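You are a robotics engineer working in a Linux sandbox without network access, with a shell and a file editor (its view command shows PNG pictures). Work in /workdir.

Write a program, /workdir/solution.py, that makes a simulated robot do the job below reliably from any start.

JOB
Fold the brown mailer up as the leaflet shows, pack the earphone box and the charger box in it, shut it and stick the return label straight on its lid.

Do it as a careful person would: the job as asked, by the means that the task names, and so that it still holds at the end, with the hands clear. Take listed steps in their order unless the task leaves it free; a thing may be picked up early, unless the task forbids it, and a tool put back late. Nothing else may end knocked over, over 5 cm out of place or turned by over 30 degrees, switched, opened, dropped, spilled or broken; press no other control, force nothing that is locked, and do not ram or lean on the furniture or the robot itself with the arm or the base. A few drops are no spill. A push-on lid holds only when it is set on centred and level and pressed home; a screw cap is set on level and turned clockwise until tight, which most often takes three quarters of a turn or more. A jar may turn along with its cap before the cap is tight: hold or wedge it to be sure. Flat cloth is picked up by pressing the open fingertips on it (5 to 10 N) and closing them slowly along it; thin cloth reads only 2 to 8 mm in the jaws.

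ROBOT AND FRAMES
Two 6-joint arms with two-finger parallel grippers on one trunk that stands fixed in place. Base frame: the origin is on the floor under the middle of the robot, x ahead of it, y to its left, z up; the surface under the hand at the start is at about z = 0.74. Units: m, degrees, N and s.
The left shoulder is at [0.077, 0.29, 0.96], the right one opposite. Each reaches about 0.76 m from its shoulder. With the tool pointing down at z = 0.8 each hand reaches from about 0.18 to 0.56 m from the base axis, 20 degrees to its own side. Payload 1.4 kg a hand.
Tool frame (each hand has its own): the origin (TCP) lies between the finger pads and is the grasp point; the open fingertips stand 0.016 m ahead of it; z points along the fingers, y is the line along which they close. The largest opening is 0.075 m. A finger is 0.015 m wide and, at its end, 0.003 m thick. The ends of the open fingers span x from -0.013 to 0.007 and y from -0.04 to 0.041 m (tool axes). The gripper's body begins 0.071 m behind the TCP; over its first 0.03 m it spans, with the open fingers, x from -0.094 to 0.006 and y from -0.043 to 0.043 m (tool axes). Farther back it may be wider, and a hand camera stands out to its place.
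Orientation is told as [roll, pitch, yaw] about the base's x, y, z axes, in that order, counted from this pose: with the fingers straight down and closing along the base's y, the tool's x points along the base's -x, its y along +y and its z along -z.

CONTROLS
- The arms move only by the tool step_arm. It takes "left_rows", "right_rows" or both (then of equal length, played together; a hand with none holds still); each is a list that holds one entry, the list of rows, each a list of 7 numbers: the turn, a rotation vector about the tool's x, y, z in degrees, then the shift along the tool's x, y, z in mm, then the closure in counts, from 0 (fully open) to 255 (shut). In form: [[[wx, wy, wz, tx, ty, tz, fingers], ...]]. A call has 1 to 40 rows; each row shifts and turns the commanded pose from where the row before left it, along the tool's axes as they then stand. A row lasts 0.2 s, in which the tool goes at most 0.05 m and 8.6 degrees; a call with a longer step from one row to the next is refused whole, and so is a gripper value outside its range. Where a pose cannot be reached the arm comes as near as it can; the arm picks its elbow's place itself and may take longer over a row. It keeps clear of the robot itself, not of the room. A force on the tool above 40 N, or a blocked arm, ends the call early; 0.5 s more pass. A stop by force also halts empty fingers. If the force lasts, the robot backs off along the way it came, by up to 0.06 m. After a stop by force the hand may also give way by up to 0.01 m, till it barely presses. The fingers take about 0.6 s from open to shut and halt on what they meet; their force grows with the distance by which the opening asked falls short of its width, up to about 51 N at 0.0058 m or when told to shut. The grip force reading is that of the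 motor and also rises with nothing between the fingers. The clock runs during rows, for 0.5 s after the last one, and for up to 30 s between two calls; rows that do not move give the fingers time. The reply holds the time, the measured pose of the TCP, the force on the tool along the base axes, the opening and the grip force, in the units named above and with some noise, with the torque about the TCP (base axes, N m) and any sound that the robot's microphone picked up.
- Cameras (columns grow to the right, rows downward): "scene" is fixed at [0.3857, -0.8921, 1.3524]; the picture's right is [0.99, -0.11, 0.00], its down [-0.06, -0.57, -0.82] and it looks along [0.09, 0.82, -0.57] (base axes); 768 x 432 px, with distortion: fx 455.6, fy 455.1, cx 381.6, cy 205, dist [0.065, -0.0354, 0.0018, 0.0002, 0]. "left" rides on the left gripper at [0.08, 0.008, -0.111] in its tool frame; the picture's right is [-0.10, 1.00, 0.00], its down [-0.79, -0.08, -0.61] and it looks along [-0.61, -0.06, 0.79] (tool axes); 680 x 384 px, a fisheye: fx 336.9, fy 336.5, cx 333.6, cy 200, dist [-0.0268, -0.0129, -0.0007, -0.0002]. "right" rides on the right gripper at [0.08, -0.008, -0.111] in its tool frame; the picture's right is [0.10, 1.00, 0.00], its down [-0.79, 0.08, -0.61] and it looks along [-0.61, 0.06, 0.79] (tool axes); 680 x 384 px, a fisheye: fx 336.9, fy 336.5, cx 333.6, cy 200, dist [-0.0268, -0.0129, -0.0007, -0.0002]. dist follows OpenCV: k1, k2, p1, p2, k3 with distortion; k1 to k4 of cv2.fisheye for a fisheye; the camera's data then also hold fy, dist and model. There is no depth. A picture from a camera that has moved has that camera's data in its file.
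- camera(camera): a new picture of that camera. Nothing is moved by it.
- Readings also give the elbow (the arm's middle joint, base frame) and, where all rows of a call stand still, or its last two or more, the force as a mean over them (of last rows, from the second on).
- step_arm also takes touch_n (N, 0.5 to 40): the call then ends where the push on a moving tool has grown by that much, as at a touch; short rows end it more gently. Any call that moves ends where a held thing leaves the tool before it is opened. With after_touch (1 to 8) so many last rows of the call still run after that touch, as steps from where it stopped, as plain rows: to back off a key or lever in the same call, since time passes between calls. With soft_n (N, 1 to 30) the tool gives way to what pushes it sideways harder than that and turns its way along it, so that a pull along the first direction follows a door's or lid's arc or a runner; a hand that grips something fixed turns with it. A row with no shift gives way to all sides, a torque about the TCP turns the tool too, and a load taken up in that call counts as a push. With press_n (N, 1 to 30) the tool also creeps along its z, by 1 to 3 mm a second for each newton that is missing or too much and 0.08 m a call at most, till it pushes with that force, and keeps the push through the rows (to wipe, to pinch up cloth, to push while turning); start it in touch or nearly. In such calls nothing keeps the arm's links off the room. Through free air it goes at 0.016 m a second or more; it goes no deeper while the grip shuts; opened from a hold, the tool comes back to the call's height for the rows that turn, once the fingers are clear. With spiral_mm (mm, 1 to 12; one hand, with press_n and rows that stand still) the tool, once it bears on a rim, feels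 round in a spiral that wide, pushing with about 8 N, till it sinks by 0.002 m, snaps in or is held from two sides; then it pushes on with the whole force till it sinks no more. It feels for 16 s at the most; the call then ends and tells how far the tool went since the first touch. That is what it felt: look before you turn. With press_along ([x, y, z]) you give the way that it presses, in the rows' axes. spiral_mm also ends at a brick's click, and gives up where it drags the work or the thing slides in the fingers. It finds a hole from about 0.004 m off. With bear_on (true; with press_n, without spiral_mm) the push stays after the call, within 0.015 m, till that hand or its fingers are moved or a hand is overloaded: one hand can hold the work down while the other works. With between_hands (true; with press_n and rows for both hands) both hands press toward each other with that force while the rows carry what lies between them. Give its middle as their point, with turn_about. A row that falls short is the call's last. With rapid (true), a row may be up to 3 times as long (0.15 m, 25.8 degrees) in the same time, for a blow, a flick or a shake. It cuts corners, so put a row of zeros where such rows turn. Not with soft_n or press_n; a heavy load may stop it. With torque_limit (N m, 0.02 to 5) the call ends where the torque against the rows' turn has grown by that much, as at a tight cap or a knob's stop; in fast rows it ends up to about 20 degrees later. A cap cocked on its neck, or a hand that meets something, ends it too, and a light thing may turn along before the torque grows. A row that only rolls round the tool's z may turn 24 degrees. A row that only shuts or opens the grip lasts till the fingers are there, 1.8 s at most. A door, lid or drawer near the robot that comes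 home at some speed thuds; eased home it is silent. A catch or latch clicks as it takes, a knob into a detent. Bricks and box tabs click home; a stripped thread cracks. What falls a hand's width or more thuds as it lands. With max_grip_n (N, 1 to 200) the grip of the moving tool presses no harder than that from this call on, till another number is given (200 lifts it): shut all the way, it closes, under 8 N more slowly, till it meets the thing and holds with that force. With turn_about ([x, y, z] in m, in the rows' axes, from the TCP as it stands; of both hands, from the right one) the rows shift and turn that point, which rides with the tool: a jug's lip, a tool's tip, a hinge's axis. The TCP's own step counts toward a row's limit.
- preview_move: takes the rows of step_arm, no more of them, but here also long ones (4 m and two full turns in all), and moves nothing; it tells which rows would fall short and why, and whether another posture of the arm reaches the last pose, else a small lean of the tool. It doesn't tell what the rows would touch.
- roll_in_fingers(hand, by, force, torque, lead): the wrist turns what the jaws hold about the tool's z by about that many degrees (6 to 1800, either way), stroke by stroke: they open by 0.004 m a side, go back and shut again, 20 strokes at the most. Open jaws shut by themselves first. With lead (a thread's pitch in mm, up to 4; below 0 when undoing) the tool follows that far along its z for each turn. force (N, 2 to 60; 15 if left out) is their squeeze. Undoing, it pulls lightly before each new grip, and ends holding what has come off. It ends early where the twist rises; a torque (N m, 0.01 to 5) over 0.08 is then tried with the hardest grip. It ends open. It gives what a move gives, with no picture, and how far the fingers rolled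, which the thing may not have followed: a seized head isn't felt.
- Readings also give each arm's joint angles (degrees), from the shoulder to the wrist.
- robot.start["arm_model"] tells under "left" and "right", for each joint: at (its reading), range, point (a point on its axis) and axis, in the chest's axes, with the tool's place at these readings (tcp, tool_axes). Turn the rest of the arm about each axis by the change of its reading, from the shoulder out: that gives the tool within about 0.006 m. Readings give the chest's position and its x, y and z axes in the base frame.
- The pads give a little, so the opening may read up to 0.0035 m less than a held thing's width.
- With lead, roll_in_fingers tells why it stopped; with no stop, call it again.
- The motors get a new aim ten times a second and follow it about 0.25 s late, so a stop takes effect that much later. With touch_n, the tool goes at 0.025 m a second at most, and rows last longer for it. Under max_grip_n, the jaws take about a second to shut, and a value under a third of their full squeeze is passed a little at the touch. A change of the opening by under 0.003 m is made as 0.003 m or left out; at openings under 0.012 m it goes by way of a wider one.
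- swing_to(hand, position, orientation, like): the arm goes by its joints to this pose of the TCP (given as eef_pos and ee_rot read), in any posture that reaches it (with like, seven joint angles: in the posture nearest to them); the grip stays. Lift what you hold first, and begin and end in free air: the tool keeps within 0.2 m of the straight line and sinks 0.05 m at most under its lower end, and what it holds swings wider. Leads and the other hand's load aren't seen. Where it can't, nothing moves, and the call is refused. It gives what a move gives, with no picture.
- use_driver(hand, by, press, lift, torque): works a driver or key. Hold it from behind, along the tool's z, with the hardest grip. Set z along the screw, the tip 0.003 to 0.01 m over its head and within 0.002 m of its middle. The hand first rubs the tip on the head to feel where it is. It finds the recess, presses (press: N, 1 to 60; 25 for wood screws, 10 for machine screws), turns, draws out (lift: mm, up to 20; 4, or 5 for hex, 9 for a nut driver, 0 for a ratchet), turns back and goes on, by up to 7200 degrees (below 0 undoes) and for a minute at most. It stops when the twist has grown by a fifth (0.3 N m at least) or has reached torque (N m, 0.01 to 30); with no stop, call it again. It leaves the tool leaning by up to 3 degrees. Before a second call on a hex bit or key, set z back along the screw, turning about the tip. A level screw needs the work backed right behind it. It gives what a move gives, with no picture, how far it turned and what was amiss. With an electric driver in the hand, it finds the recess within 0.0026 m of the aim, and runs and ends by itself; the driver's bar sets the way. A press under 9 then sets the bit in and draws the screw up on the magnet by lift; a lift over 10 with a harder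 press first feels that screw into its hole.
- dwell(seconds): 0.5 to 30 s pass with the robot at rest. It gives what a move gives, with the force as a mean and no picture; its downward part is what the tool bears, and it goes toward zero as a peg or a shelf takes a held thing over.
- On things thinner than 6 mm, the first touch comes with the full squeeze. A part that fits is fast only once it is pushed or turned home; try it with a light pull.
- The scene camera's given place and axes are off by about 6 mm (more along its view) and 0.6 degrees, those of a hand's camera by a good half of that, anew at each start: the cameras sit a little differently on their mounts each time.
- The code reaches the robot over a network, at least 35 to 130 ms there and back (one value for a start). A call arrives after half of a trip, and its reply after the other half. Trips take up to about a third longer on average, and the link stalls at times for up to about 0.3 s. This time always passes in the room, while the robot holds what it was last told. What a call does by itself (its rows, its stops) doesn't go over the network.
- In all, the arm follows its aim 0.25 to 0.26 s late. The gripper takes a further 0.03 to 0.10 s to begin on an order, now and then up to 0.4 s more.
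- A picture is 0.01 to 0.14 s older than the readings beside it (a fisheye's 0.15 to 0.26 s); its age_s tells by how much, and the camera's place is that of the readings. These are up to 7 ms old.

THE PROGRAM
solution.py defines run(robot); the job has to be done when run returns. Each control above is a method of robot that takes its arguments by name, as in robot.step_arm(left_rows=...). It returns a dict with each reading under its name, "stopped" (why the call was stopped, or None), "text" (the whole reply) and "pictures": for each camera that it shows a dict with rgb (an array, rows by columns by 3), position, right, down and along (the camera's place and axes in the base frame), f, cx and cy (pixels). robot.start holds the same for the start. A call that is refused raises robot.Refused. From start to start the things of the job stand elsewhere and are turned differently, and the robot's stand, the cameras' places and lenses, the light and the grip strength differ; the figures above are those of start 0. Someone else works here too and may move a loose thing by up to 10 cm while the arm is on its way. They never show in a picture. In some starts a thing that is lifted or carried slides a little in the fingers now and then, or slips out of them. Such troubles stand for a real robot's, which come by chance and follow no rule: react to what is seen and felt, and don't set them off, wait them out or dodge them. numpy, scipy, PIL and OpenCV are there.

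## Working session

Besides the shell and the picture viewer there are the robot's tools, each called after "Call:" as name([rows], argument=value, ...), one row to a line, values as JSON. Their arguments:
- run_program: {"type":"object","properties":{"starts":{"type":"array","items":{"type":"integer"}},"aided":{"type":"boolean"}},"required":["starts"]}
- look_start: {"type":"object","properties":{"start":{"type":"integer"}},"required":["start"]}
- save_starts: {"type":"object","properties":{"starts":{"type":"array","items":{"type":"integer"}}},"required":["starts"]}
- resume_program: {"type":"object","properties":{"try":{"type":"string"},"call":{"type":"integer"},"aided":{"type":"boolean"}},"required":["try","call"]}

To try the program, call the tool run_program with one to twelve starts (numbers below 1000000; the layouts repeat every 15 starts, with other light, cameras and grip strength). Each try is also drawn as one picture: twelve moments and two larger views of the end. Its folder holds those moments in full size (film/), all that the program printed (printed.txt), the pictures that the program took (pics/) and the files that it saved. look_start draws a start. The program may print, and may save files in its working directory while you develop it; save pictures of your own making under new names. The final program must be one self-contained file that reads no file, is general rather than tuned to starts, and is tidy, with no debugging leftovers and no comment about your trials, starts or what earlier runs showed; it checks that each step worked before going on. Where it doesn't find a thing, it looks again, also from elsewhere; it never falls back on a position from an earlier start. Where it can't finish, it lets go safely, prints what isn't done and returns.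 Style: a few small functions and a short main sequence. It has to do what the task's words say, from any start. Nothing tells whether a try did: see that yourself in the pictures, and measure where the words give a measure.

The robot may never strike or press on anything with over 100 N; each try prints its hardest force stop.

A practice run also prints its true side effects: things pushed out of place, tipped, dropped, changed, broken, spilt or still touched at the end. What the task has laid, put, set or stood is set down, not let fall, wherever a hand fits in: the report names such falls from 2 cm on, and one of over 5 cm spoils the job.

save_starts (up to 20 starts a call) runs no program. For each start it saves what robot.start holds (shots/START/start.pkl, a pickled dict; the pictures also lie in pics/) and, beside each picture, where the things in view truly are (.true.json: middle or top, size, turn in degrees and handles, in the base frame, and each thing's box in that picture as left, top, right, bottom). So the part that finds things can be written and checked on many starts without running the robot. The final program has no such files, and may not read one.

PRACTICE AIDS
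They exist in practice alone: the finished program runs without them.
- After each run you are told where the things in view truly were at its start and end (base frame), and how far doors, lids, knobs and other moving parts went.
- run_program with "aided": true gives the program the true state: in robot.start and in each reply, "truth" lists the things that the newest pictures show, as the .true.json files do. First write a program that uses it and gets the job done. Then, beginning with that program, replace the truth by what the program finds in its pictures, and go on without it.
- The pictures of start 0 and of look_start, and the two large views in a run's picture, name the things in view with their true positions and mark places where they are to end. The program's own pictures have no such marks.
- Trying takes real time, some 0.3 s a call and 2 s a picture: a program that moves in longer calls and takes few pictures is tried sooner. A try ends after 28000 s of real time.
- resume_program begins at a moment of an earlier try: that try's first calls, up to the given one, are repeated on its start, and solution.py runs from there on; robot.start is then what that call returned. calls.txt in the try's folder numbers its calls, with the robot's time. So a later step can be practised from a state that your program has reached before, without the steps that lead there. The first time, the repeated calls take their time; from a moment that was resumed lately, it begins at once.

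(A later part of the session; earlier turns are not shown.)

```bash
cd /workdir && cat job.py; cat stub.py; cat dev.py
```

```text
import contextlib
import re
from see import *

# ---------------------------------------------------------------- moving and looking
FAST = dict(speed=45, spin=8)
WIDE = dict(slide=(20, 5), reaches=(40, 30, 20, 12, 8, 5, 4, 4))
FREE = np.zeros(6)


class Hand(Arm):
    """An arm that works at the mailer. In the places given to it, +X is the mailer's side that is its own.

    A waypoint is a pose of the tool with the force and torque that it is to push with there."""

    def __init__(self, start, side):
        super().__init__(start, side)
        self.flip = np.diag([-self.sign, 1, 1.])
        self.box, self.shift = np.eye(4), np.zeros(3)

    def at(self, x, y, z, yaw=0, pitch=0, lean=0, finger=0, push=(0, 0, 0), twist=(0, 0, 0), roll=0, box=None):
        """A waypoint: a fingertip at (x, y, z) mm, the wrist pitched toward the camera and leaning outward."""
        R = rx(roll) @ rz(yaw) @ ry(lean) @ rx(pitch) @ NATURAL
        p = (np.array([x, y, z]) - R @ (6.5, -finger, 16)) * MM
        torque = np.cross(R @ (6.5, -finger, 0) * MM, push) + twist
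        box = self.box if box is None else box
        M, B = pose(self.flip @ R @ np.diag([1, -self.sign, 1]), self.flip @ p), box[:3, :3] @ self.flip
        return box @ M, np.r_[B @ push, -self.sign * B @ torque]

    def over(self, place, z, push=(0, 0, 0), pitch=0):
        """A waypoint z mm over a place on the table, with the tool tilted as far as the reach asks."""
        x, y = place[:2] - self.points[0, :2]
        pitch = max(pitch, np.interp(np.hypot(x, y), [.3, .45, .66], [0, 15, 45]))
        box = on_table(*place[:2], np.degrees(np.arctan2(y, x)) - 90)
        return self.at(0, 0, z, pitch=pitch, push=self.flip @ box[:3, :3].T @ push, box=box)

    def tip(self, finger=0, M=None):
        M = self.now if M is None else M
        return self.flip @ apply(inv(self.box) @ M, (.0065, self.sign * finger * MM, .016)) / MM

    def route(self, waypoints, speed, spin):
        steps, (A, a) = [], (self.goal, self.push)
        for B, b in waypoints:
            count = int(np.ceil(max(np.linalg.norm(B[:3, 3] - A[:3, 3]) / MM / speed, np.linalg.norm(b - a) / 4,
                                    np.degrees(np.linalg.norm(turn_of(B @ inv(A)))) / spin, 1)))
            steps += [(blend(A, B, t), a + (b - a) * t) for t in np.arange(1, count + 1) / count]
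            A, a = B, b
        return steps

    def home(self, aside=.33):
        aside = max(aside, self.sign * self.box[1, 3] + .28)
        return pose(ry(-10) @ DOWN, (.31, self.sign * aside, .97)), FREE

    def stay(self):
        return self.goal, self.push

    def lifted(self, z):
        """The waypoint straight over the present one, with the fingertips at least z mm high."""
        return raised(self.stay(), max(0, z - self.tip()[2]))

    def shifted(self, x, y, z):
        return pose(p=self.box[:3, :3] @ self.flip @ (x, y, z) * MM) @ self.goal, FREE


def on_table(x, y, yaw):
    return pose(rz(yaw), (x, y, TABLE))


def raised(waypoint, by):
    return pose(p=(0, 0, by * MM)) @ waypoint[0], FREE


def counts(opening):
    return int(round(SHUT * (1 - min(opening, 75) / 75)))


def arc(angle):
    """The unit vectors along and across a panel that is folded by this angle: (outward, up) each."""
    c, s = np.cos(np.radians(angle)), np.sin(np.radians(angle))
    return np.array([c, s]), np.array([-s, c])


def require(condition, trouble):
    if not condition:
        raise Failed(trouble)


class Job:
    """The robot, and what it knows of the table and of the mailer's pose and creases."""

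    def __init__(self, robot):
        self.robot, self.site = robot, Site()
        self.hands = self.left, self.right = Hand(robot.start, 'left'), Hand(robot.start, 'right')
        self.white = {name: table_colour(picture) for name, picture in robot.start['pictures'].items()}
        self.box, self.angles, self.done, self.heard, self.stops = np.eye(4), {}, set(), '', []
        self.carried = self.landing = self.closing = self.grasp = None
        self.again = False

    def call(self, name, **arguments):
        reply = getattr(self.robot, name)(**arguments)
        self.reply = reply  #dev
        self.heard += ''.join(re.findall('heard: .*', reply['text']))
        for hand in self.hands:
            hand.read(reply)
        return reply

    def move(self, paths, speed=30, spin=5., give=GIVE, **options):
        """Takes each hand along its waypoints, together."""
        steps = {hand: hand.route(waypoints, speed, spin) for hand, waypoints in paths.items()}
        count, done = max(map(len, steps.values())), 0
        for hand in paths:
            hand.give = give
        while done < count:
            rows, belongs, aims, before = {hand: [] for hand in steps}, [], [], [dict(vars(hand)) for hand in self.hands]
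            try:
                while done < count and len(belongs) < 34:
                    moves = {hand: hand.advance(*path[min(done, len(path) - 1)]) for hand, path in steps.items()}
                    self.worst = max(self.worst, *(hand.shortfall for hand in steps))  #dev
                    require(all(hand.shortfall < .04 for hand in steps), 'a place is out of reach')
                    parts = 1 + int(max(max(np.linalg.norm(S[:3, 3]) / .048, np.linalg.norm(turn_of(S)) / .145) for S in moves.values()))
                    belongs += [done] * parts
                    aims += [{hand: hand.aim for hand in steps}] * parts
                    done += 1
                    for hand, S in moves.items():
                        rows[hand] += hand.rows(S, parts)
                reply = self.call('step_arm', **{hand.side + '_rows': [r] for hand, r in rows.items()}, **options)
            except (Failed, self.robot.Refused) as refusal:
                for hand, state in zip(self.hands, before):
                    vars(hand).update(state)
                raise Failed(str(refusal)) from None
            if reply['stopped']:
                for hand in self.hands:
                    steps.setdefault(hand, [hand.stay()])
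                    hand.take_up()
                    hand.unsure = True
                if 'left the tool' not in reply['text']:
                    self.stops += [hand.now for hand in paths]
                    raise Stopped('a move was stopped')
                done = belongs[int(re.search(r'stopped in row (\d+)', reply['text'])[1]) - 1] if 'stopped in row' in reply['text'] else done - 1
            elif short := re.search(r'row (\d+): .*?short by ([\d.]+)', reply['text']):
                for hand, aim in aims[int(short[1]) - 1].items():
                    hand.aim, hand.unsure = aim, True
                    if hand.side + ' hand out of reach' in reply['text']:
                        hand.guess_aim()
                if float(short[2]) > .015 and not any(hand.push.any() for hand in steps):
                    self.stops += [hand.now for hand in paths]
                    raise Failed('a place is out of reach')
                done = belongs[int(short[1]) - 1] + 1

    def go(self, hand, *waypoints, grip=None, **options):
        if grip is not None:
            hand.grip = grip
        self.move({hand: waypoints}, **options)

    def insist(self, hand, waypoints, holder=None, **options):
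        """Goes from waypoint to waypoint; the arms stiffen by as much as they are off their places."""
        if holder:
            holder.extra, holder.wanted = holder.extra + holder.wanted - holder.q, holder.q
        for waypoint in waypoints:
            self.move({hand: [waypoint], **({holder: [holder.stay()]} if holder else {})}, **options)
            for h in filter(None, (hand, holder)):
                h.extra = np.clip(h.extra + .7 * (h.wanted - h.q), -EFFORT, EFFORT)

    def relax(self):
        self.left.extra, self.right.extra = np.zeros((2, 6))

    def swing(self, hand, q):
        """Takes the arm through free air to these joint angles; its commanded pose is then known anew."""
        M = hand.fk(q)
        self.call('swing_to', hand=hand.side, position=M[:3, 3].tolist(), like=np.insert(np.degrees(q), 2, 0).tolist(),
                  orientation=Rotation.from_matrix(M[:3, :3] @ DOWN).as_euler('xyz', degrees=True).tolist())
        hand.take_up()
        hand.aim, hand.wanted, hand.unsure = M, q, False

    def picture(self, name):
        """A new picture, in colours relative to the table's, with the camera's pose."""
        picture, hand = self.robot.camera(camera=name)['pictures'][name], getattr(self, name, None)
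        rgb, camera = picture['rgb'] / self.white[name], camera_pose(picture)
        if hand:
            camera = hand.now @ hand.mount
            rgb[hidden(picture, hand)] = np.nan
        return {**picture, 'raw': picture['rgb'], 'rgb': rgb, 'pose': camera}

    def view(self, hand):
        """A picture from a hand that has come to rest."""
        for _ in range(4):
            before = hand.reading
            self.go(hand, hand.stay())
            if np.linalg.norm((hand.reading - before)[:3, 3]) < 1.5 * MM:
                break
        if not hand.push.any() and not hand.extra.any() and (hand.unsure or np.linalg.norm((hand.now - hand.goal)[:3, 3]) > 9 * MM):
            self.tell(hand, 'DESYNC')  #dev
            with contextlib.suppress(self.robot.Refused):
                self.swing(hand, hand.wanted)
        return self.picture(hand.side)

    def place(self, box):
        """Takes the mailer to lie there, and carries over what each hand had found of its own error."""
        for hand in self.hands:
            hand.box = box @ inv(self.box) @ hand.box
        self.box = box

    def look(self, hand, loose=None, slide=(2, 1), reaches=(16, 10, 6, 4, 4)):
        """Finds the mailer anew, as this hand has to reach for it, and measures the loose creases.

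        Each loose crease comes with the degrees that it may be off, or with the angles about which it may stand."""
        picture, loose = self.view(hand), loose or {}
        choices = {name: angles for name, angles in loose.items() if isinstance(angles, tuple)}
        loose = {**loose, **dict.fromkeys(choices, 8)}

        def fit(box, angles):
            return (box, *track(picture, inv(box) @ picture['pose'], angles, loose, (3, .8), slide, reaches))

        def better(*fits):
            return max(fits, key=lambda f: f[4] * f[5])

        best = fit(self.box, {**self.angles, **{name: angles[0] for name, angles in choices.items()}})
        for name, angles in choices.items():
            best = better(best, *[fit(self.box, {**best[3], name: angle}) for angle in angles[1:]])
        if best[5] < .45 and slide == WIDE['slide']:
            other = fit(find_mailer(picture, best[3], self.box)[1], best[3])
            other = better(other, fit(other[0] @ other[2], best[3]))
            self.note('second guess', best[4:], other[4:], other[0][:2, 3] / MM, heading(other[0]))  #dev
            best = other if other[4] * other[5] > 1.7 * best[4] * best[5] and other[5] > .52 else best
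        box, seen, slid, angles, count, share = best
        self.fit = count, share  #dev
        if count < 40 or share < .28:
            return False
        self.place(box @ slid)
        R, tip = self.box[:3, :3], apply(hand.now, (0, 0, .016))
        hand.box = pose(R, tip - R @ apply(seen @ inv(picture['pose']), tip))
        self.angles = angles
        return True

    def watch(self, hand, loose):
        """Measures the loose creases while the other hand is at work, and leaves the mailer's pose as that hand knows it."""
        known = self.box, self.left.box, self.right.box
        seen = self.look(hand, loose, **WIDE)
        self.box, self.left.box, self.right.box = known
        return seen

    def sight(self, hand, *waypoints, loose=None, grip=None):
        """Goes to a place near the mailer and finds the mailer from there; follows it if it has moved."""
        self.go(hand, *waypoints, grip=grip, speed=38, spin=7)
        for _ in range(3):
            local = inv(hand.box) @ hand.goal
            if not self.look(hand, loose, **WIDE):
                raise Lost('the mailer is not to be seen')
            if np.linalg.norm((hand.box @ local - hand.goal)[:3, 3]) < 18 * MM:
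                return
            self.go(hand, (hand.box @ local, FREE))

    def find_anew(self):
        """Looks for the mailer all over the table, with every camera."""
        pictures = [self.picture(name) for name in ('scene', 'left', 'right')]
        score, box = max((find_mailer(picture, self.angles, self.box, 60) for picture in pictures), key=lambda found: found[0])
        self.note('anew %.2f' % score, box[:2, 3] / MM, round(heading(box)), self.where())  #dev
        if score > .35:
            self.place(box)

    def outline(self):
        """Points on the mailer's edges as it is now folded, in its own frame."""
        return carry(self.angles, OWNER, RIM)[::2]
import os; os.environ['OMP_NUM_THREADS']=os.environ['OPENBLAS_NUM_THREADS']='1'
import sys; sys.path.insert(0,'/workdir')
import dev
def run(robot): dev.steps(dev.begin(robot),None,tries=3)
# development helpers (never part of the final program)
import pickle, os, time, glob, sys, traceback
from main import *
import main
def fmt(): np.set_printoptions(precision=1, suppress=True, linewidth=250)
def things(r): return {t['name']: t for t in r.get('truth', [])}
NAMES={'front wall':'front','back wall':'back','lid':'lid','tuck flap':'flap'}
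def short(n):
    n=n.replace('brown mailer ','')
    return NAMES.get(n) or n.replace(' wall top',' top').replace(' wall','').replace('lid wing','wing')
def brief(n): return n.replace('right ','R').replace('left ','L').replace(' ear','e')
LOG=[None]
def log(*a):
    if LOG[0]: return print(*a)
    with open('log.txt','a') as f: print(*a,file=f)
class Dev(Job):
    stops=[]; calls=0; last=0; true={}; truth={}; pic=None; worst=0; tries=3; aided=True; fit=(0,0)
    def call(s, name, **kw):
        s.calls += 1; r = Job.call(s,name,**kw)
        odd = [l[:200] for l in r['text'].split('\n') if not l.startswith(('left_', 'right_', 'chest', 't:','stops so far')) and 'joints allow a turn' not in l and l.strip()]
        if odd: log('  NOTE', s.calls, r['t'], odd)
        s.last=s.calls
        with open('trace.txt','a') as f:
            for h in s.hands:
                if h.side+'_rows' in kw or kw.get('hand')==h.side: print(s.calls,r['t'],name[:4],sys._getframe(2).f_code.co_name if sys._getframe(2).f_code.co_name!='go' else sys._getframe(3).f_code.co_name,h.side[0],'tip',h.tip(),'goal',h.tip(0,h.goal),'F',h.flip@h.box[:3,:3].T@h.force,'op %.1f'%(h.opening*1000),'q',np.degrees(h.q).round(),file=f)
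        return r
    def picture(s,name):
        robot=s.robot
        class Tap:
            def camera(**kw):
                s.calls+=1; r=robot.camera(**kw); s.truth=things(r); s.true={**s.true,**{short(n):t['now'] for n,t in s.truth.items() if 'now' in t}}; return r
        s.robot=Tap
        try: s.pic=Job.picture(s,name)
        finally: s.robot=robot
        p={k:v for k,v in s.pic.items() if k not in('rgb','raw')}; h=getattr(s,name,None)
        pickle.dump(dict(p,t=s.reply['t'],white=s.white[name],name=name,truth=s.truth,box=s.box,hbox=h and h.box,angles=dict(s.angles),opening=h and h.opening,mount=h and h.mount,jpg=cv2.imencode('.jpg',s.pic['raw'][...,::-1],[1,95])[1]),open('shot_%04d.pkl'%s.calls,'wb'))
        return s.pic
    def move(s,paths,**kw):
        s.worst=0
        try: Job.move(s,paths,**kw)
        finally:
            if s.worst>.002: log('  IK SHORT',s.calls,round(s.worst*1000,1),[(h.side[0],np.degrees(h.wanted).round()) for h in paths])
    def dump(s,tag):
        robot,pic,r=s.robot,s.pic,s.reply; s.robot=s.pic=s.reply=None
        try:
            for f in ('/workdir/state/%s.pkl' % key(r),'state_%04d.pkl'%s.calls): pickle.dump(s, open(f, 'wb'))
        finally: s.robot,s.pic,s.reply=robot,pic,r
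        log('==',tag,'resume at',s.last,'t',r['t'])
    def failed(s,trouble):
        log('!! FAILED',s.calls,trouble,[f.name+':%d'%f.lineno for f in traceback.extract_tb(sys.exc_info()[2])][1:])
        s.ang('failed',('scene','left','right')); s.dump('failure')
    def note(s,*a): log(' ',s.calls,*a)
    def where(s):
        m=s.truth.get('brown mailer') or s.truth.get('brown mailer inside')
        return 'true %s %s'%(np.array(m['centre'][:2])*1000,m['yaw']) if m else ''
    def whereis(s,name):
        t=s.truth.get('return label' if name=='label' else name)
        return 'is %s yaw %s tilt %s z %s'%(np.array(t['centre'])*1000,t['yaw'],t.get('tilt'),t.get('foot_top_z')) if t else ''
    def look(s,hand,loose=None,**kw):
        old=hand.tip(); ok=Job.look(s,hand,loose,**kw)
        log('look',s.calls,hand.side[0],'' if ok else 'BAD',s.fit[0],'%.2f'%s.fit[1],'d',hand.tip()-old,'box',(s.box[:2,3]*1000).round(),'%.0f'%heading(s.box),s.where(),' '.join('%s %.0f(%s)'%(brief(k),s.angles.get(k,0),'%.0f'%s.true.get(k,-99) if k in map(short,s.truth) else '?') for k in loose or {}))
        import tt; cv2.imwrite('look_%04d.jpg'%s.calls,tt.draw(s.pic,inv(hand.box)@hand.now@hand.mount,s.angles))
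        return ok
    def tell(s, hand, tag='', finger=0):
        log('%-8s' % tag, s.calls, hand.side[0], 'tip', hand.tip(finger), 'goal', hand.tip(finger,hand.goal), 'F', hand.flip@hand.box[:3, :3].T @ hand.force, 'op %.1f' % (hand.opening * 1000))
    def ang(s, tag='', cams=('scene',)):
        if not s.aided: return
        T = {}
        for c in cams: s.picture(c); T.update(s.truth)
        m = T.get('brown mailer', {}); fresh={short(n) for n in T}
        old=getattr(s,'shown',{}); at=(m.get('centre'), m.get('yaw'), m.get('tilt')); log('  ANG', tag, s.calls, at if at!=old.get('at') and m else '', ' '.join('%s=%.0f' % (brief(n), a) for n, a in sorted(s.true.items()) if n in fresh and abs(a-old.get(n,0)) > 1.5)); s.shown={**old,'at':at,**{n:a for n,a in s.true.items() if n in fresh and abs(a-old.get(n,0))>1.5}}
        s.truth=T
        return T
def key(r): return '%.1f_%.4f_%.4f' % (r['t'], r['left_eef_pos'][0], r['right_eef_pos'][1])
def begin(robot,cls=Dev):
    fmt(); cv2.setNumThreads(1)
    if robot.start['t'] == 0: s=cls(robot); s.reply=robot.start
    else:
        me = np.array(key(robot.start).split('_'), float)
        f = min(glob.glob('/workdir/state/*.pkl'), key=lambda f: np.abs((np.array(f.split('/')[-1][:-4].split('_'), float) - me) * [.001, 1, 1]).sum())
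        log('resume', f, me); s = pickle.load(open(f, 'rb')); s.robot = robot; s.left.read(robot.start); s.right.read(robot.start); s.reply=robot.start; s.calls=s.last
    s.aided='truth' in robot.start
    return s
def steps(s,last=None,tries=3):
    s.tries=tries
    for what,*step in STEPS:
        if what not in s.done:
            t0=time.process_time()
            try: trouble=attempt(s,*step)
            except Exception: log(traceback.format_exc()); print('crash in',what); return
            if trouble: log('GAVE UP',what,trouble); print('gave up:',what,trouble); return
            s.done.add(what); s.dump('DONE %s (cpu %.0f)'%(what,time.process_time()-t0))
        if what==last: return
    log('ALL DONE')
def shot(f):
    p=pickle.load(open(f,'rb')); p['raw']=cv2.imdecode(p['jpg'],1)[...,::-1].copy(); p['rgb']=p['raw']/p['white']
    if p['mount'] is not None:
        class A: opening=p['opening']; mount=p['mount']
        p['rgb'][hidden(p,A)]=np.nan
    return p
def on_level(picture, camera, pixels, z):
    v = rays(picture, camera, pixels)
    return camera[:3, 3] + v * ((z - camera[2, 3]) / v[:, 2:])
```

```bash
cd /workdir && sed -n 420,815p ops.py
```

```text
    picture, tip = job.view(hand), apply(hand.now, (0, 0, .016))[:2]
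    picture.update(pose=pose(p=(0, 0, -height * MM)) @ picture['pose'], rgb=picture['rgb'] * ~(picture['rgb'].max(2, keepdims=True) < dark))
    return find(picture, name, (tip - .1, tip + .1))


def pick_up(job, name):
    """Grips a small box the way it is to be packed, after moving it to where that can be done; False if it is found in the mailer."""
    things = job.site.things
    for _ in range(5):
        if outside(job.box, things[name][:3, 3], *STANDING[0]) < 0:
            return False
        ends = np.array([things[name], things[name] @ pose(rz(180))])
        costs = grasp_cost(job, name, ends, PACKING)
        things[name] = ends[costs.argmin()]
        job.note('pack', name, costs ** .5, things[name][:2, 3] / MM, round(heading(things[name])))  #dev
        if costs.min() > HARD:
            park(job, name, np.zeros((0, 3)))
        elif take_box(job, job.left, name, PACKING):
            return True
    raise Failed(f'the {name} could not be taken')


def slip_of(job, name, z):
    """Sees that the small box is still held, with the fingertips z mm high; gives how far it lies ahead of its place in the fingers."""
    hand = job.left
    score, seen = find_at(job, hand, name, z - 3)
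    slip = inv(hand.now @ inv(on_box(hand, np.eye(4), PACKING, z)[0])) @ seen
    job.note('in hand', name, '%.2f' % score, slip[:3, 3] / MM, '%.1f' % wrap(heading(slip), 180), job.whereis(name), job.where())  #dev
    require(hand.opening > .03 and score > .3, f'the {name} has slipped in the fingers')
    return slip[1, 3]


def lies_in(job, name):
    score, seen = find_at(job, job.left, name, 3, dark=.28)
    middle = (inv(job.left.box) @ seen)[:2, 3] / MM
    job.note('packed', name, '%.2f' % score, middle, job.whereis(name), job.where())  #dev
    job.go(job.left, over_slot(job.left, name))
    return score > .3 and (np.abs(middle) < (70, 45)).all()


def over_slot(hand, name, y=-22, z=125):
    return on_box(hand, hand.box, PACKING, z, 0, SLOTS[name], y)


def has_dropped_in(job, name):
    """Looks whether a small box that has left the fingers lies in the mailer."""
    travel(job, over_slot(job.left, name), grip=OPEN)
    job.sight(job.left, over_slot(job.left, name, -10, 105), loose={'lid': 3})
    return lies_in(job, name)


def lay_in(job, name):
    hand = job.left
    job.go(hand, *[on_box(hand, job.site.things[name], PACKING, z) for z in (15, 45)], speed=15)
    slip_of(job, name, 45)
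    travel(job, over_slot(hand, name), over_slot(hand, name, -10, 105), speed=28)
    slip = slip_of(job, name, 105)
    job.sight(hand, hand.stay(), loose={'lid': 3})
    slot = hand.box @ pose(p=hand.flip @ (SLOTS[name] * MM, .003 - np.clip(slip, -.004, .008), 0))
    set_down(job, hand, name, lambda z, down: on_box(hand, slot, PACKING, z, down), 3)
    require(lies_in(job, name), f'the {name} does not lie in the mailer')


def pack(job, name):
    if not job.again or strayed(job) or not has_dropped_in(job, name):
        if strayed(job):
            bring_round(job)
        if pick_up(job, name):
            lay_in(job, name)
    job.done.add(name)


# ---------------------------------------------------------------- shutting

def fork(hand, x, y, z, push=(0, 0, 0), opening=55, yaw=90):
    """The waypoint of the front finger of a hand that reaches in from the side."""
    return hand.at(x, y, z, yaw, 70, finger=-opening / 2, push=push)


def come_beside(job, hand, y, z, loose):
    """Finds the mailer, brings the hand beside its lid, and looks once more from there."""
    job.sight(hand, hand.at(*VANTAGE), loose={'lid': 3, **loose}, grip=counts(55))
    job.go(hand, fork(hand, 165, y, z))
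    job.look(hand, dict.fromkeys(['lid', *loose], 3))


def hold_lid(job, hand):
    """Pinches the upright lid from the side, unless the hand does so already."""
    if hand.grip != SHUT:
        come_beside(job, hand, 29, 135, {})
        job.go(hand, fork(hand, 140, 29, 116), fork(hand, 58, 29, 116), max_grip_n=200)
        job.go(hand, *[fork(hand, 58, 55, 116, opening=3)] * 4, grip=SHUT)
    require(hand.opening > MM, 'the lid is not held')


def on_flap(hand, angle, load=0., out=0):
    u, n = arc(angle)
    up, forward = 49 * u - 3 * n
    return fork(hand, 55 + out, 56.5 - forward + np.interp(angle, [30, 90], [4, 0]), 178.5 + up, (0, -load * (n[1] + .15), load * n[0]))


def fold_flap(job):
    holder, hand = job.hands
    if strayed(job):
        bring_round(job)
    hold_lid(job, holder)
    come_beside(job, hand, 20, 200, {})
    job.go(hand, on_flap(hand, -25, out=70), on_flap(hand, -25), on_flap(hand, -5), max_grip_n=200)
    job.insist(hand, [on_flap(hand, a, np.interp(a, [0, 20], [1, 5])) for a in (5, 15, 25, 40, 55, 70, 85, 100, 113, 125, 134)], holder)
    job.ang('flap', ('right',))  #dev
    job.relax()
    job.move({hand: [on_flap(hand, a, f, out) for a, f, out in ((125, 2, 0), (110, 1, 0), (90, 0, 0), (65, 0, 0), (65, 0, 60))], holder: [holder.stay()]})
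    job.sight(hand, fork(hand, 170, 30, 150), loose={'lid': 3, 'flap': (66, 40, 10)})
    require(job.angles['flap'] > 48, 'the flap does not stay folded')


def on_wing(hand, angle, load=0., up=0):
    u, n = arc(angle)
    x, forward = 42 * u - 3 * n
    y, yaw = 56.5 - forward + np.interp(angle, [30, 90], [4, 0]), np.interp(angle, [-5, 25], [78, 90])
    return fork(hand, 86 + x, y, 116 + up, (load * n[0], -load * n[1], 0), yaw=yaw)


def fold_wing(job, hand, holder):
    """Sweeps a wing round and pinches it flat on the lid, so that it stands square when it has sprung back."""
    job.go(hand, on_wing(hand, -25, up=65), on_wing(hand, -25), on_wing(hand, -5), grip=counts(55), max_grip_n=200)
    job.insist(hand, [on_wing(hand, a, np.interp(a, [0, 20], [1, 4])) for a in (5, 15, 30, 45, 60, 75, 90, 105, 120, 132, 132)], holder)
    job.go(hand, *[fork(hand, 57, 36, 116, (-2, 2, 0), 30)] * 2, grip=counts(30))
    job.relax()
    hand.grip = SHUT
    job.move({hand: [fork(hand, 57, 53, 116, opening=6)] * 4, holder: [holder.stay()]})
    job.tell(hand, 'flat'); job.ang('flat', (hand.side,))  #dev
    require(4 < hand.opening / MM < 8, f'the {hand.side} wing is not folded flat')
    job.angles[hand.side + ' wing'] = 172


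def fold_wings(job):
    left, right = job.hands
    hold_lid(job, left)
    come_beside(job, right, 30, 150, {'flap': 6})
    fold_wing(job, right, left)
    job.go(left, fork(left, 58, 36, 116, opening=40), fork(left, 150, 36, 125, opening=40), grip=counts(40))
    come_beside(job, left, 30, 150, {})
    fold_wing(job, left, right)
    for hand in (right, left):
        job.go(hand, *[fork(hand, 57, 36, 116, opening=30)] * 2, grip=counts(30), max_grip_n=200)
        job.go(hand, *[on_wing(hand, a) for a in (132, 120, 105, 90, 75)], fork(hand, 140, 15, 125), grip=counts(55), speed=12)
        job.angles[hand.side + ' wing'] = 100


def on_corner(hand, lid, flap, spare=0, down=0, up=0):
    """The waypoint and the opening of a hand with one fingertip on the flap and one on the lid's back, or spare mm short of it."""
    (u, n), (v, m), roll = arc(lid), arc(lid + flap), max(-8, lid + flap / 2 - 90)
    front = 110 * u + 34 * v - 1.5 * m
    opening = (front @ n + 1.5) / np.cos(np.radians(roll - lid)) + spare
    return hand.at(8, 56.5 - front[1], 68.5 + front[0] + up, 90, 20, finger=-opening / 2, push=(0, 0, -down), roll=roll), opening


def on_top(hand, lid, down=0, roll=0, opening=60):
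    """The waypoint of the rear fingertip on the lid."""
    u, n = arc(lid)
    up, forward = 77 * u - 1.5 * n
    return hand.at(8, 56.5 - forward, 68.5 + up, 90, 20, finger=opening / 2, push=(0, 0, -down), roll=roll)


def lead_flap(job):
    """Pushes the flap down on the wings, and tips the lid over with both between the fingers till the flap is behind the front wall."""
    watcher, hand = job.hands
    job.sight(hand, hand.at(*VANTAGE), loose={'lid': 3, 'flap': 4}, grip=counts(50))
    job.go(hand, hand.at(150, 20, 200, 90, 50), hand.at(100, 20, 230, 90, 40), hand.at(30, 50, 240, 90, 20), max_grip_n=200)
    job.look(hand, {'lid': 3, 'flap': 3})
    start, rest = job.angles['lid'], job.angles['flap']

    def press(lid, flap, **how):
        lid = max(start, lid)
        return on_corner(hand, lid, flap, 50 - on_corner(hand, lid, flap)[1], **how)[0]

    def tip_over(lids):
        for lid in lids:
            waypoint, opening = on_corner(hand, max(start, lid), 115, down=np.interp(lid, [14, 45], [6, 3.5]))
            job.go(hand, waypoint, waypoint, grip=counts(opening))
            job.tell(hand, 'corner %.0f' % lid, -opening / 2); job.ang('', ('left',))  #dev

    job.go(hand, *[press(0, rest, up=up) for up in (35, 10, 3)])
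    job.go(hand, *[press(a, b, down=f) for a, b, f in ((0, rest, .5), (3, 80, 2.5), (5, 92, 4), (6, 102, 5), (7, 110, 6), (7, 110, 6))], speed=8)
    tip_over((8, 17, 26, 36, 46))
    job.angles.update(lid=max(start, 46), flap=112)
    require(job.watch(watcher, {'lid': 8, 'flap': 8}) and job.angles['flap'] > 104, 'the flap is not held in')
    tip_over(np.array([54, 61, 68]) + np.clip(46 - job.angles['lid'], -5, 12))
    job.go(hand, on_top(hand, 70, 4, 22, 44), grip=counts(44))
    job.go(hand, on_top(hand, 72, 4, 8, 52), grip=counts(52))
    job.angles.update(lid=72, flap=100)


def shut_lid(job):
    """Leads the flap in and presses the lid home."""
    watcher, hand = job.hands
    job.angles['flap'] = min(job.angles['flap'], 72)
    job.sight(watcher, watcher.at(*VANTAGE), loose={'lid': (0, 20, 40, 60, 80) if job.again else 3, 'flap': 4}, grip=OPEN)
    if job.angles['lid'] < 62:
        lead_flap(job)
    else:
        job.sight(hand, hand.at(150, 20, 180, 90, 40), loose={'lid': 3}, grip=counts(60))
        job.go(hand, *[raised(on_top(hand, job.angles['lid']), up) for up in (60, 20, 5)])
    job.ang('pushed', ('left',))  #dev
    job.go(hand, *[on_top(hand, lid, down) for lid, down in ((76, 4), (82, 5), (87, 7), (90, 10), (90, 14), (90, 14))], grip=counts(60), speed=12)
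    job.tell(hand, 'home', 30)  #dev
    home = hand.tip(30)[2] < 74
    let_go(job, hand)
    job.angles.update({'flap': 88, 'left wing': 90, 'right wing': 90})
    job.sight(hand, hand.at(170, 0, 150, 80, 40), loose={'lid': (91, 72, 54, 36)})
    job.ang('shut', ('left',))  #dev
    require(home and job.angles['lid'] > 78, 'the lid does not stay shut')
    job.angles['lid'] = 91


# ---------------------------------------------------------------- the label
PEELING = ((-32, 85), (-36, 100), (-40, 120), (-45, 145), (-60, 175))
LAYING = ((-20, 130), (-22, 115), (-26, 100), (-30, 85), (-30, 78), (-30, 78))
TOUCH = ((76, 0), (73, 0), (70, 0), (70, 1), (70, 2), (70, 3.5))
RELEASE = ((0, -19, 10, [(79, 0)] * 2), (-3, -19, 18, [(78, 0), *TOUCH]), *((-8, -29 + opening / 3, opening, [(70, 4)] * 2) for opening in (32, 45, 52)))
DABS = ((-14, 7), (14, 7), (14, 21), (-14, 21), (-14, 35), (14, 35), (14, -7), (-14, -7), (-14, -21), (14, -21), (14, -35), (-14, -35))


def on_label(grasp, place, pitch, y, z, down=0, opening=0):
    """The waypoint of a pinch on the label's near end; with an opening, that of the finger on its printed face.

    The grasp is the hand, the side on which its camera lies, and its slant in the plane of the label."""
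    hand, side, slant = grasp
    return hand.at(6 * side, y, z, 90 * side, slant * side, -pitch * side, side * opening / 2, (0, 0, -down), box=place)


def label_spot(hand):
    return hand.box @ pose(p=(.02, .002, 0))


def label_grasp(job):
    """The grasp and the pitch that best reach both the label and the lid."""
    def cost(option):
        (hand, _, slant), pitch = grasp, _ = option
        taking = np.array([on_label(grasp, job.site.things['label'], pitch, *p)[0] for p in ((-70, 140), (-55, 75), (-29, 75), *PEELING)])
        laying = np.array([on_label(grasp, label_spot(hand), *p)[0] for p in ((45, -20, 185), (45, -30, 78), (-8, -30, 70), (-8, -13, 110))])
        points = spread(taking, hand_points(30))
        clear = np.minimum(job.site.clearance(points, feeder=False), outside(job.box, points, *STANDING[0]))
        return lack(hand.room(taking), 14) + lack(hand.room(laying), 14) + lack(clear.ravel(), 15) + abs(pitch - 55) + slant

    grasps = [(hand, side, slant) for hand in job.hands[::-1] for side in (1, -1) for slant in (0, 12, 24)]
    best = min([(grasp, pitch) for grasp in grasps for pitch in (35, 45, 55, 65)], key=cost); job.note('label grasp', best[0][0].side, best[0][1:], best[1], 'cost %.0f' % cost(best) ** .5)  #dev
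    return min([(grasp, pitch) for grasp in grasps for pitch in (35, 45, 55, 65)], key=cost)


def take_label(job):
    """Pinches the label's free end and peels it off the feeder."""
    def at(y, z):
        return on_label(job.grasp, job.site.things['label'], pitch, y, z)

    job.grasp, pitch = label_grasp(job)
    hand = job.grasp[0]
    job.move({h: [raised(h.stay(), 50), h.home() if h is hand else h.home(.47)] for h in job.hands}, **FAST)
    job.go(hand, at(-90, 200), at(-70, 140), grip=counts(30), max_grip_n=200, **FAST)
    if find_again(job, hand, 'label') is None:
        job.go(hand, raised(hand.stay(), 60), hand.home(), **FAST)
        search(job, 'label')
        raise Failed('the label has moved')
    job.go(hand, at(-62, 85), at(-55, 75), speed=15)
    job.insist(hand, [at(y, 75) for y in (-55, -55, -42, -29, -29)], speed=8)
    job.tell(hand, 'at label'); job.note(apply(inv(job.site.things['label']) @ hand.now, (0, 0, .016)) / MM)  #dev
    job.go(hand, *[at(-29, 75)] * 4, grip=SHUT, max_grip_n=15)
    job.relax()
    job.go(hand, *[at(y, z) for y, z in PEELING], speed=8)
    require(find_again(job, hand, 'label') is None, 'the label has stayed on the feeder')


def stick_label(job):
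    """Lays the label on the lid, and pins it with one finger while the other lets go of its glue."""
    def at(*how):
        return on_label(job.grasp, label_spot(hand), *how)

    hand = job.grasp[0]
    if job.again and find_stuck(job, hand)[0] > .4:
        return
    job.go(hand, at(45, -20, 185), grip=SHUT, speed=20)
    job.sight(hand, at(45, -20, 150))
    job.go(hand, *[at(45, y, z) for y, z in LAYING], speed=8)
    job.go(hand, *[at(*how) for how in ((25, -26, 79), (10, -23, 80), (3, -22, 80))], speed=8, spin=4)
    job.tell(hand, 'pinned'); job.ang('pinned', (hand.side,)); job.note(job.whereis('label'), job.where())  #dev
    for pitch, y, opening, lowering in RELEASE:
        with contextlib.suppress(Stopped):
            job.go(hand, *[at(pitch, y, z, down, opening) for z, down in lowering], grip=counts(opening), max_grip_n=200)
        job.tell(hand, 'release')  #dev
    job.go(hand, *[at(-8, -13, z, 0, 52) for z in (70, 110)], speed=15)


def find_stuck(job, hand):
    """The score and the pose of the label on the lid."""
    job.sight(hand, hand.lifted(150), hand.at(90, 0, 150, 90, 20), grip=OPEN)
    picture, middle = job.view(hand), hand.box[:2, 3]
    score, seen = find({**picture, 'pose': pose(p=(0, 0, 6 * MM)) @ picture['pose']}, 'stuck label', (middle - .08, middle + .08))
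    job.note('stuck %.2f' % score, (inv(hand.box) @ seen)[:2, 3] / MM, '%.1f' % heading(inv(hand.box) @ seen), job.whereis('label'), job.where())  #dev
    return score, inv(hand.box) @ seen


def smooth_label(job):
    """Presses the label down all over, from its middle to its ends, and sees that it lies flat and straight."""
    def at(x, y, z, down=0):
        return hand.at(x0 + x, np.clip(y0 + y, -46, 46), z, 90, 15, push=(0, 0, -down))

    hand = job.right
    job.go(job.left, job.left.lifted(150), job.left.home(), **FAST)
    score, seen = find_stuck(job, hand)
    require(score > .4, 'the label is not on the lid')
    x0, y0 = seen[:2, 3] / MM
    job.go(hand, *[at(*DABS[0], z) for z in (120, 95, 82)], grip=SHUT, max_grip_n=200)
    for spot in DABS:
        with contextlib.suppress(Stopped):
            job.go(hand, at(*spot, 77), *[at(*spot, z, down) for z, down in (*TOUCH, (70, 5.5), (70, 7), (70, 3), (72, 0), (77, 0))])
    score, seen = find_stuck(job, hand)
    job.go(hand, hand.home(), **FAST)
    require(score > .7 and abs(wrap(heading(seen), 180)) < 8, 'the label does not lie flat and straight')


# ---------------------------------------------------------------- laying the work out
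BEARING = np.r_[rectangle(186, 113), [(-205, 37, 0), (-205, -37, 0), (150, 37, 0), (150, -37, 0), (111, 56, 0)]] * MM
CLOSING = on_table(.385, -.06, -98)
SIDE_SPOTS = np.array([(side * x, y, 0) for side in (-1, 1) for x, y in ((215, -10), (190, -10), (155, -30))]) * MM
FLAT_SPOTS = np.array([(0, y, 0) for y in (-90, 0, 90, 180, 265)]
                      + [(side * x, y, 0) for side in (-1, 1) for x, y in ((190, 0), (125, 0), (60, 180), (60, -90))]) * MM


def wall_work(job):
    """The main waypoints, hand by hand, of folding the front wall and the back wall."""
    left, right = job.hands
    return ([(left, [on_side(left, 90), on_side(left, 3)])]
            + [(right, [prying(right, wall, 45, beyond=6), prying(right, wall, down=14), prying(right, wall, 0, 48)]) for wall in PRIES]
            + [(right, [on_wall(right, wall, 16, out=25 if wall == 'back' else 10, pitch=28)] + [on_wall(right, wall, a) for a in (50, 90, 120, 150)])
               for wall in PRIES])


def ear_work(job):
    """The main waypoints of turning the ears in."""
    return ([(hand, [on_side(hand, 90), on_side(hand, 3)]) for hand in job.hands]
            + [(hand, behind_ear(hand, end)[1:2] + [on_ear(hand, end, a) for a, *_ in EARS[end][1::2]]) for hand in job.hands for end in EARS])


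def side_work(job, *hands):
    """The main waypoints of folding these hands' side walls."""
    left, right = job.hands
    on_back = right, [on_front(right, 93), on_lid(right, 84), tilted(right, on_lid(right, 84), 4, 45)]
    return ([on_back if left in hands else (left, [astride(left, 32, 9, down=8)])]
            + [(hand, [rising(hand, 9, 11, out=35), rising(hand, 9, 11), rising(hand, 42, 18), rising(hand, 90, 18, opening=64),
                       astride(hand, 55, 64, 45), astride(hand, 20, 20), astride(hand, 20, 9, down=11)]) for hand in hands])


def closing_work(job):
    """The main waypoints of packing, shutting and labelling."""
    left, right = job.hands
    return ([(left, [astride(left, 32, 9), astride(left, 110, 24, 10)]),
             (left, [on_box(left, left.box, PACKING, z, 0, x, y) for x in SLOTS.values() for z, y in ((125, -22), (6, 3))]),
             (right, [on_flap(right, -25, out=70)] + [on_flap(right, a) for a in (-25, 55, 134)]),
             (right, [on_corner(right, lid, flap)[0] for lid, flap in ((0, 65), (8, 115), (70, 115))] + [on_top(right, 90)])]
            + [(hand, [fork(hand, 165, 30, 145), on_wing(hand, -25), on_wing(hand, 90), fork(hand, 57, 53, 116, opening=6)]) for hand in job.hands])


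def shift_for(job, work, bearing, worth):
    """Slides the mailer by its flat sides to where this work is best done, if that gains enough."""
    target, gain = best_pose(job, work, job.outline(), bearing, job.box, BOXES)
    if gain > worth:
        for hand in job.hands:
            if hand.push.any():
                let_go(job, hand, 100)
            job.go(hand, hand.home(), **FAST)
        slide(job, np.array([blend(job.box, target, t) for t in np.linspace(0, 1, 9)]), SIDE_SPOTS)
        job.go(job.left, job.left.home(), **FAST)


def clear_way(job, points, mailer):
    """Parks the small boxes that lie in the way of these points."""
    low = points[points[:, 2] < TABLE + .035] * (1, 1, 0) + (0, 0, TABLE)
    for name in sorted(BOXES, key=lambda name: -job.site.things[name][1, 3]):
        gap = job.site.clearance(low, [name], False, False).min()
        job.note('gap', name, round(gap))  #dev
        if gap < 12:
            park(job, name, low, mailer)
    travel(job, job.left.home())


def lay_out(job):
    """Clears the small boxes away and slides the blank to where both hands reach all its creases."""
    walls, sides, base = wall_work(job) + ear_work(job), side_work(job, *job.hands), RIM[np.abs(RIM[:, 1]) < .06][::2]
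    first, _ = best_pose(job, walls, RIM[::2], BEARING, on_table(.38, -.18, -92))
    second, _ = best_pose(job, sides, base, BEARING[:4], first)
    third, _ = best_pose(job, closing_work(job), BEARING[:4], BEARING[:4], CLOSING)
    passed = spread(slide_path(job, first), RIM[::2])[2:]
    clear_way(job, np.concatenate([*passed, apply(first, swept(walls)), apply(second, np.r_[swept(sides), base]), apply(third, RIM[OWNER == 0])]), third)
    job.sight(job.right, job.right.over(apply(job.box, (0, .05, 0)), 170))
    slide(job, slide_path(job, first), FLAT_SPOTS)
```

```bash
cd /workdir && sed -n 268,368p runs/092_start1049/calls.txt | cut -c1-200; ls runs/092_start1049/pics | tail -20
```

```text
268 435.5 s step_arm
269 436.3 s step_arm
270 437.5 s step_arm
271 438.7 s step_arm
272 439.5 s step_arm
273 440.5 s step_arm
274 441.7 s step_arm
275 442.9 s step_arm
276 446.6 s step_arm
277 448.8 s step_arm
278 449.7 s step_arm
279 450.5 s swing_to
280 450.6 s camera
281 455.5 s step_arm
282 457.6 s step_arm
283 459.6 s step_arm
284 461.6 s step_arm
285 463.7 s step_arm
286 464.9 s step_arm
287 466.5 s step_arm
288 467.9 s step_arm
289 469.4 s step_arm
290 470.4 s step_arm
291 471.4 s step_arm
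292 472.9 s step_arm
293 474.0 s step_arm
294 475.0 s step_arm
295 476.2 s step_arm
296 477.4 s step_arm
297 478.6 s step_arm
298 479.4 s step_arm
299 480.2 s step_arm
300 481.0 s step_arm
301 481.8 s step_arm
302 482.6 s step_arm
303 484.4 s step_arm
304 485.8 s step_arm
305 487.5 s step_arm
306 489.5 s step_arm
307 493.6 s step_arm
308 494.5 s step_arm
309 495.5 s step_arm
310 497.5 s step_arm
311 500.1 s step_arm
312 503.4 s step_arm
313 504.2 s step_arm
314 505.0 s step_arm
315 505.8 s swing_to
316 505.9 s camera
317 507.6 s step_arm
318 508.4 s step_arm
319 508.5 s camera
320 510.6 s step_arm
321 511.8 s step_arm
322 513.0 s step_arm
323 515.2 s step_arm
324 516.0 s step_arm
325 516.9 s swing_to
326 517.0 s camera
327 520.3 s step_arm
328 521.7 s step_arm
329 523.3 s step_arm
330 524.9 s step_arm
331 526.3 s step_arm
332 527.4 s step_arm
333 528.4 s step_arm
334 529.4 s step_arm
335 530.4 s step_arm
336 531.4 s step_arm
337 532.6 s step_arm
338 533.8 s step_arm
339 534.8 s step_arm
340 535.6 s step_arm
341 536.5 s step_arm
342 537.3 s step_arm
343 538.1 s step_arm
344 538.9 s step_arm
345 539.7 s step_arm
346 540.9 s step_arm
347 542.1 s step_arm
348 544.1 s step_arm
349 548.2 s step_arm
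350 549.2 s step_arm
351 550.2 s step_arm
352 552.2 s step_arm
353 554.9 s step_arm
354 558.1 s step_arm
355 558.9 s step_arm
356 559.0 s camera
357 560.2 s step_arm
358 561.0 s step_arm
359 561.8 s step_arm
360 561.9 s camera
361 563.7 s step_arm
362 564.5 s step_arm
363 565.3 s step_arm
364 566.7 s step_arm
365 568.7 s step_arm
366 573.0 s step_arm
367 573.8 s step_arm
368 574.8 s step_arm
272_right.json
272_right.png
278_right.json
278_right.png
285_right.json
285_right.png
290_left.json
290_left.png
319_right.json
319_right.png
357_left.json
357_left.png
360_left.json
360_left.png
368_right.json
368_right.png
399_left.json
399_left.png
403_left.json
403_left.png
```

```bash
cd /workdir && cp stub.py solution.py && nproc
```

```text
2
```

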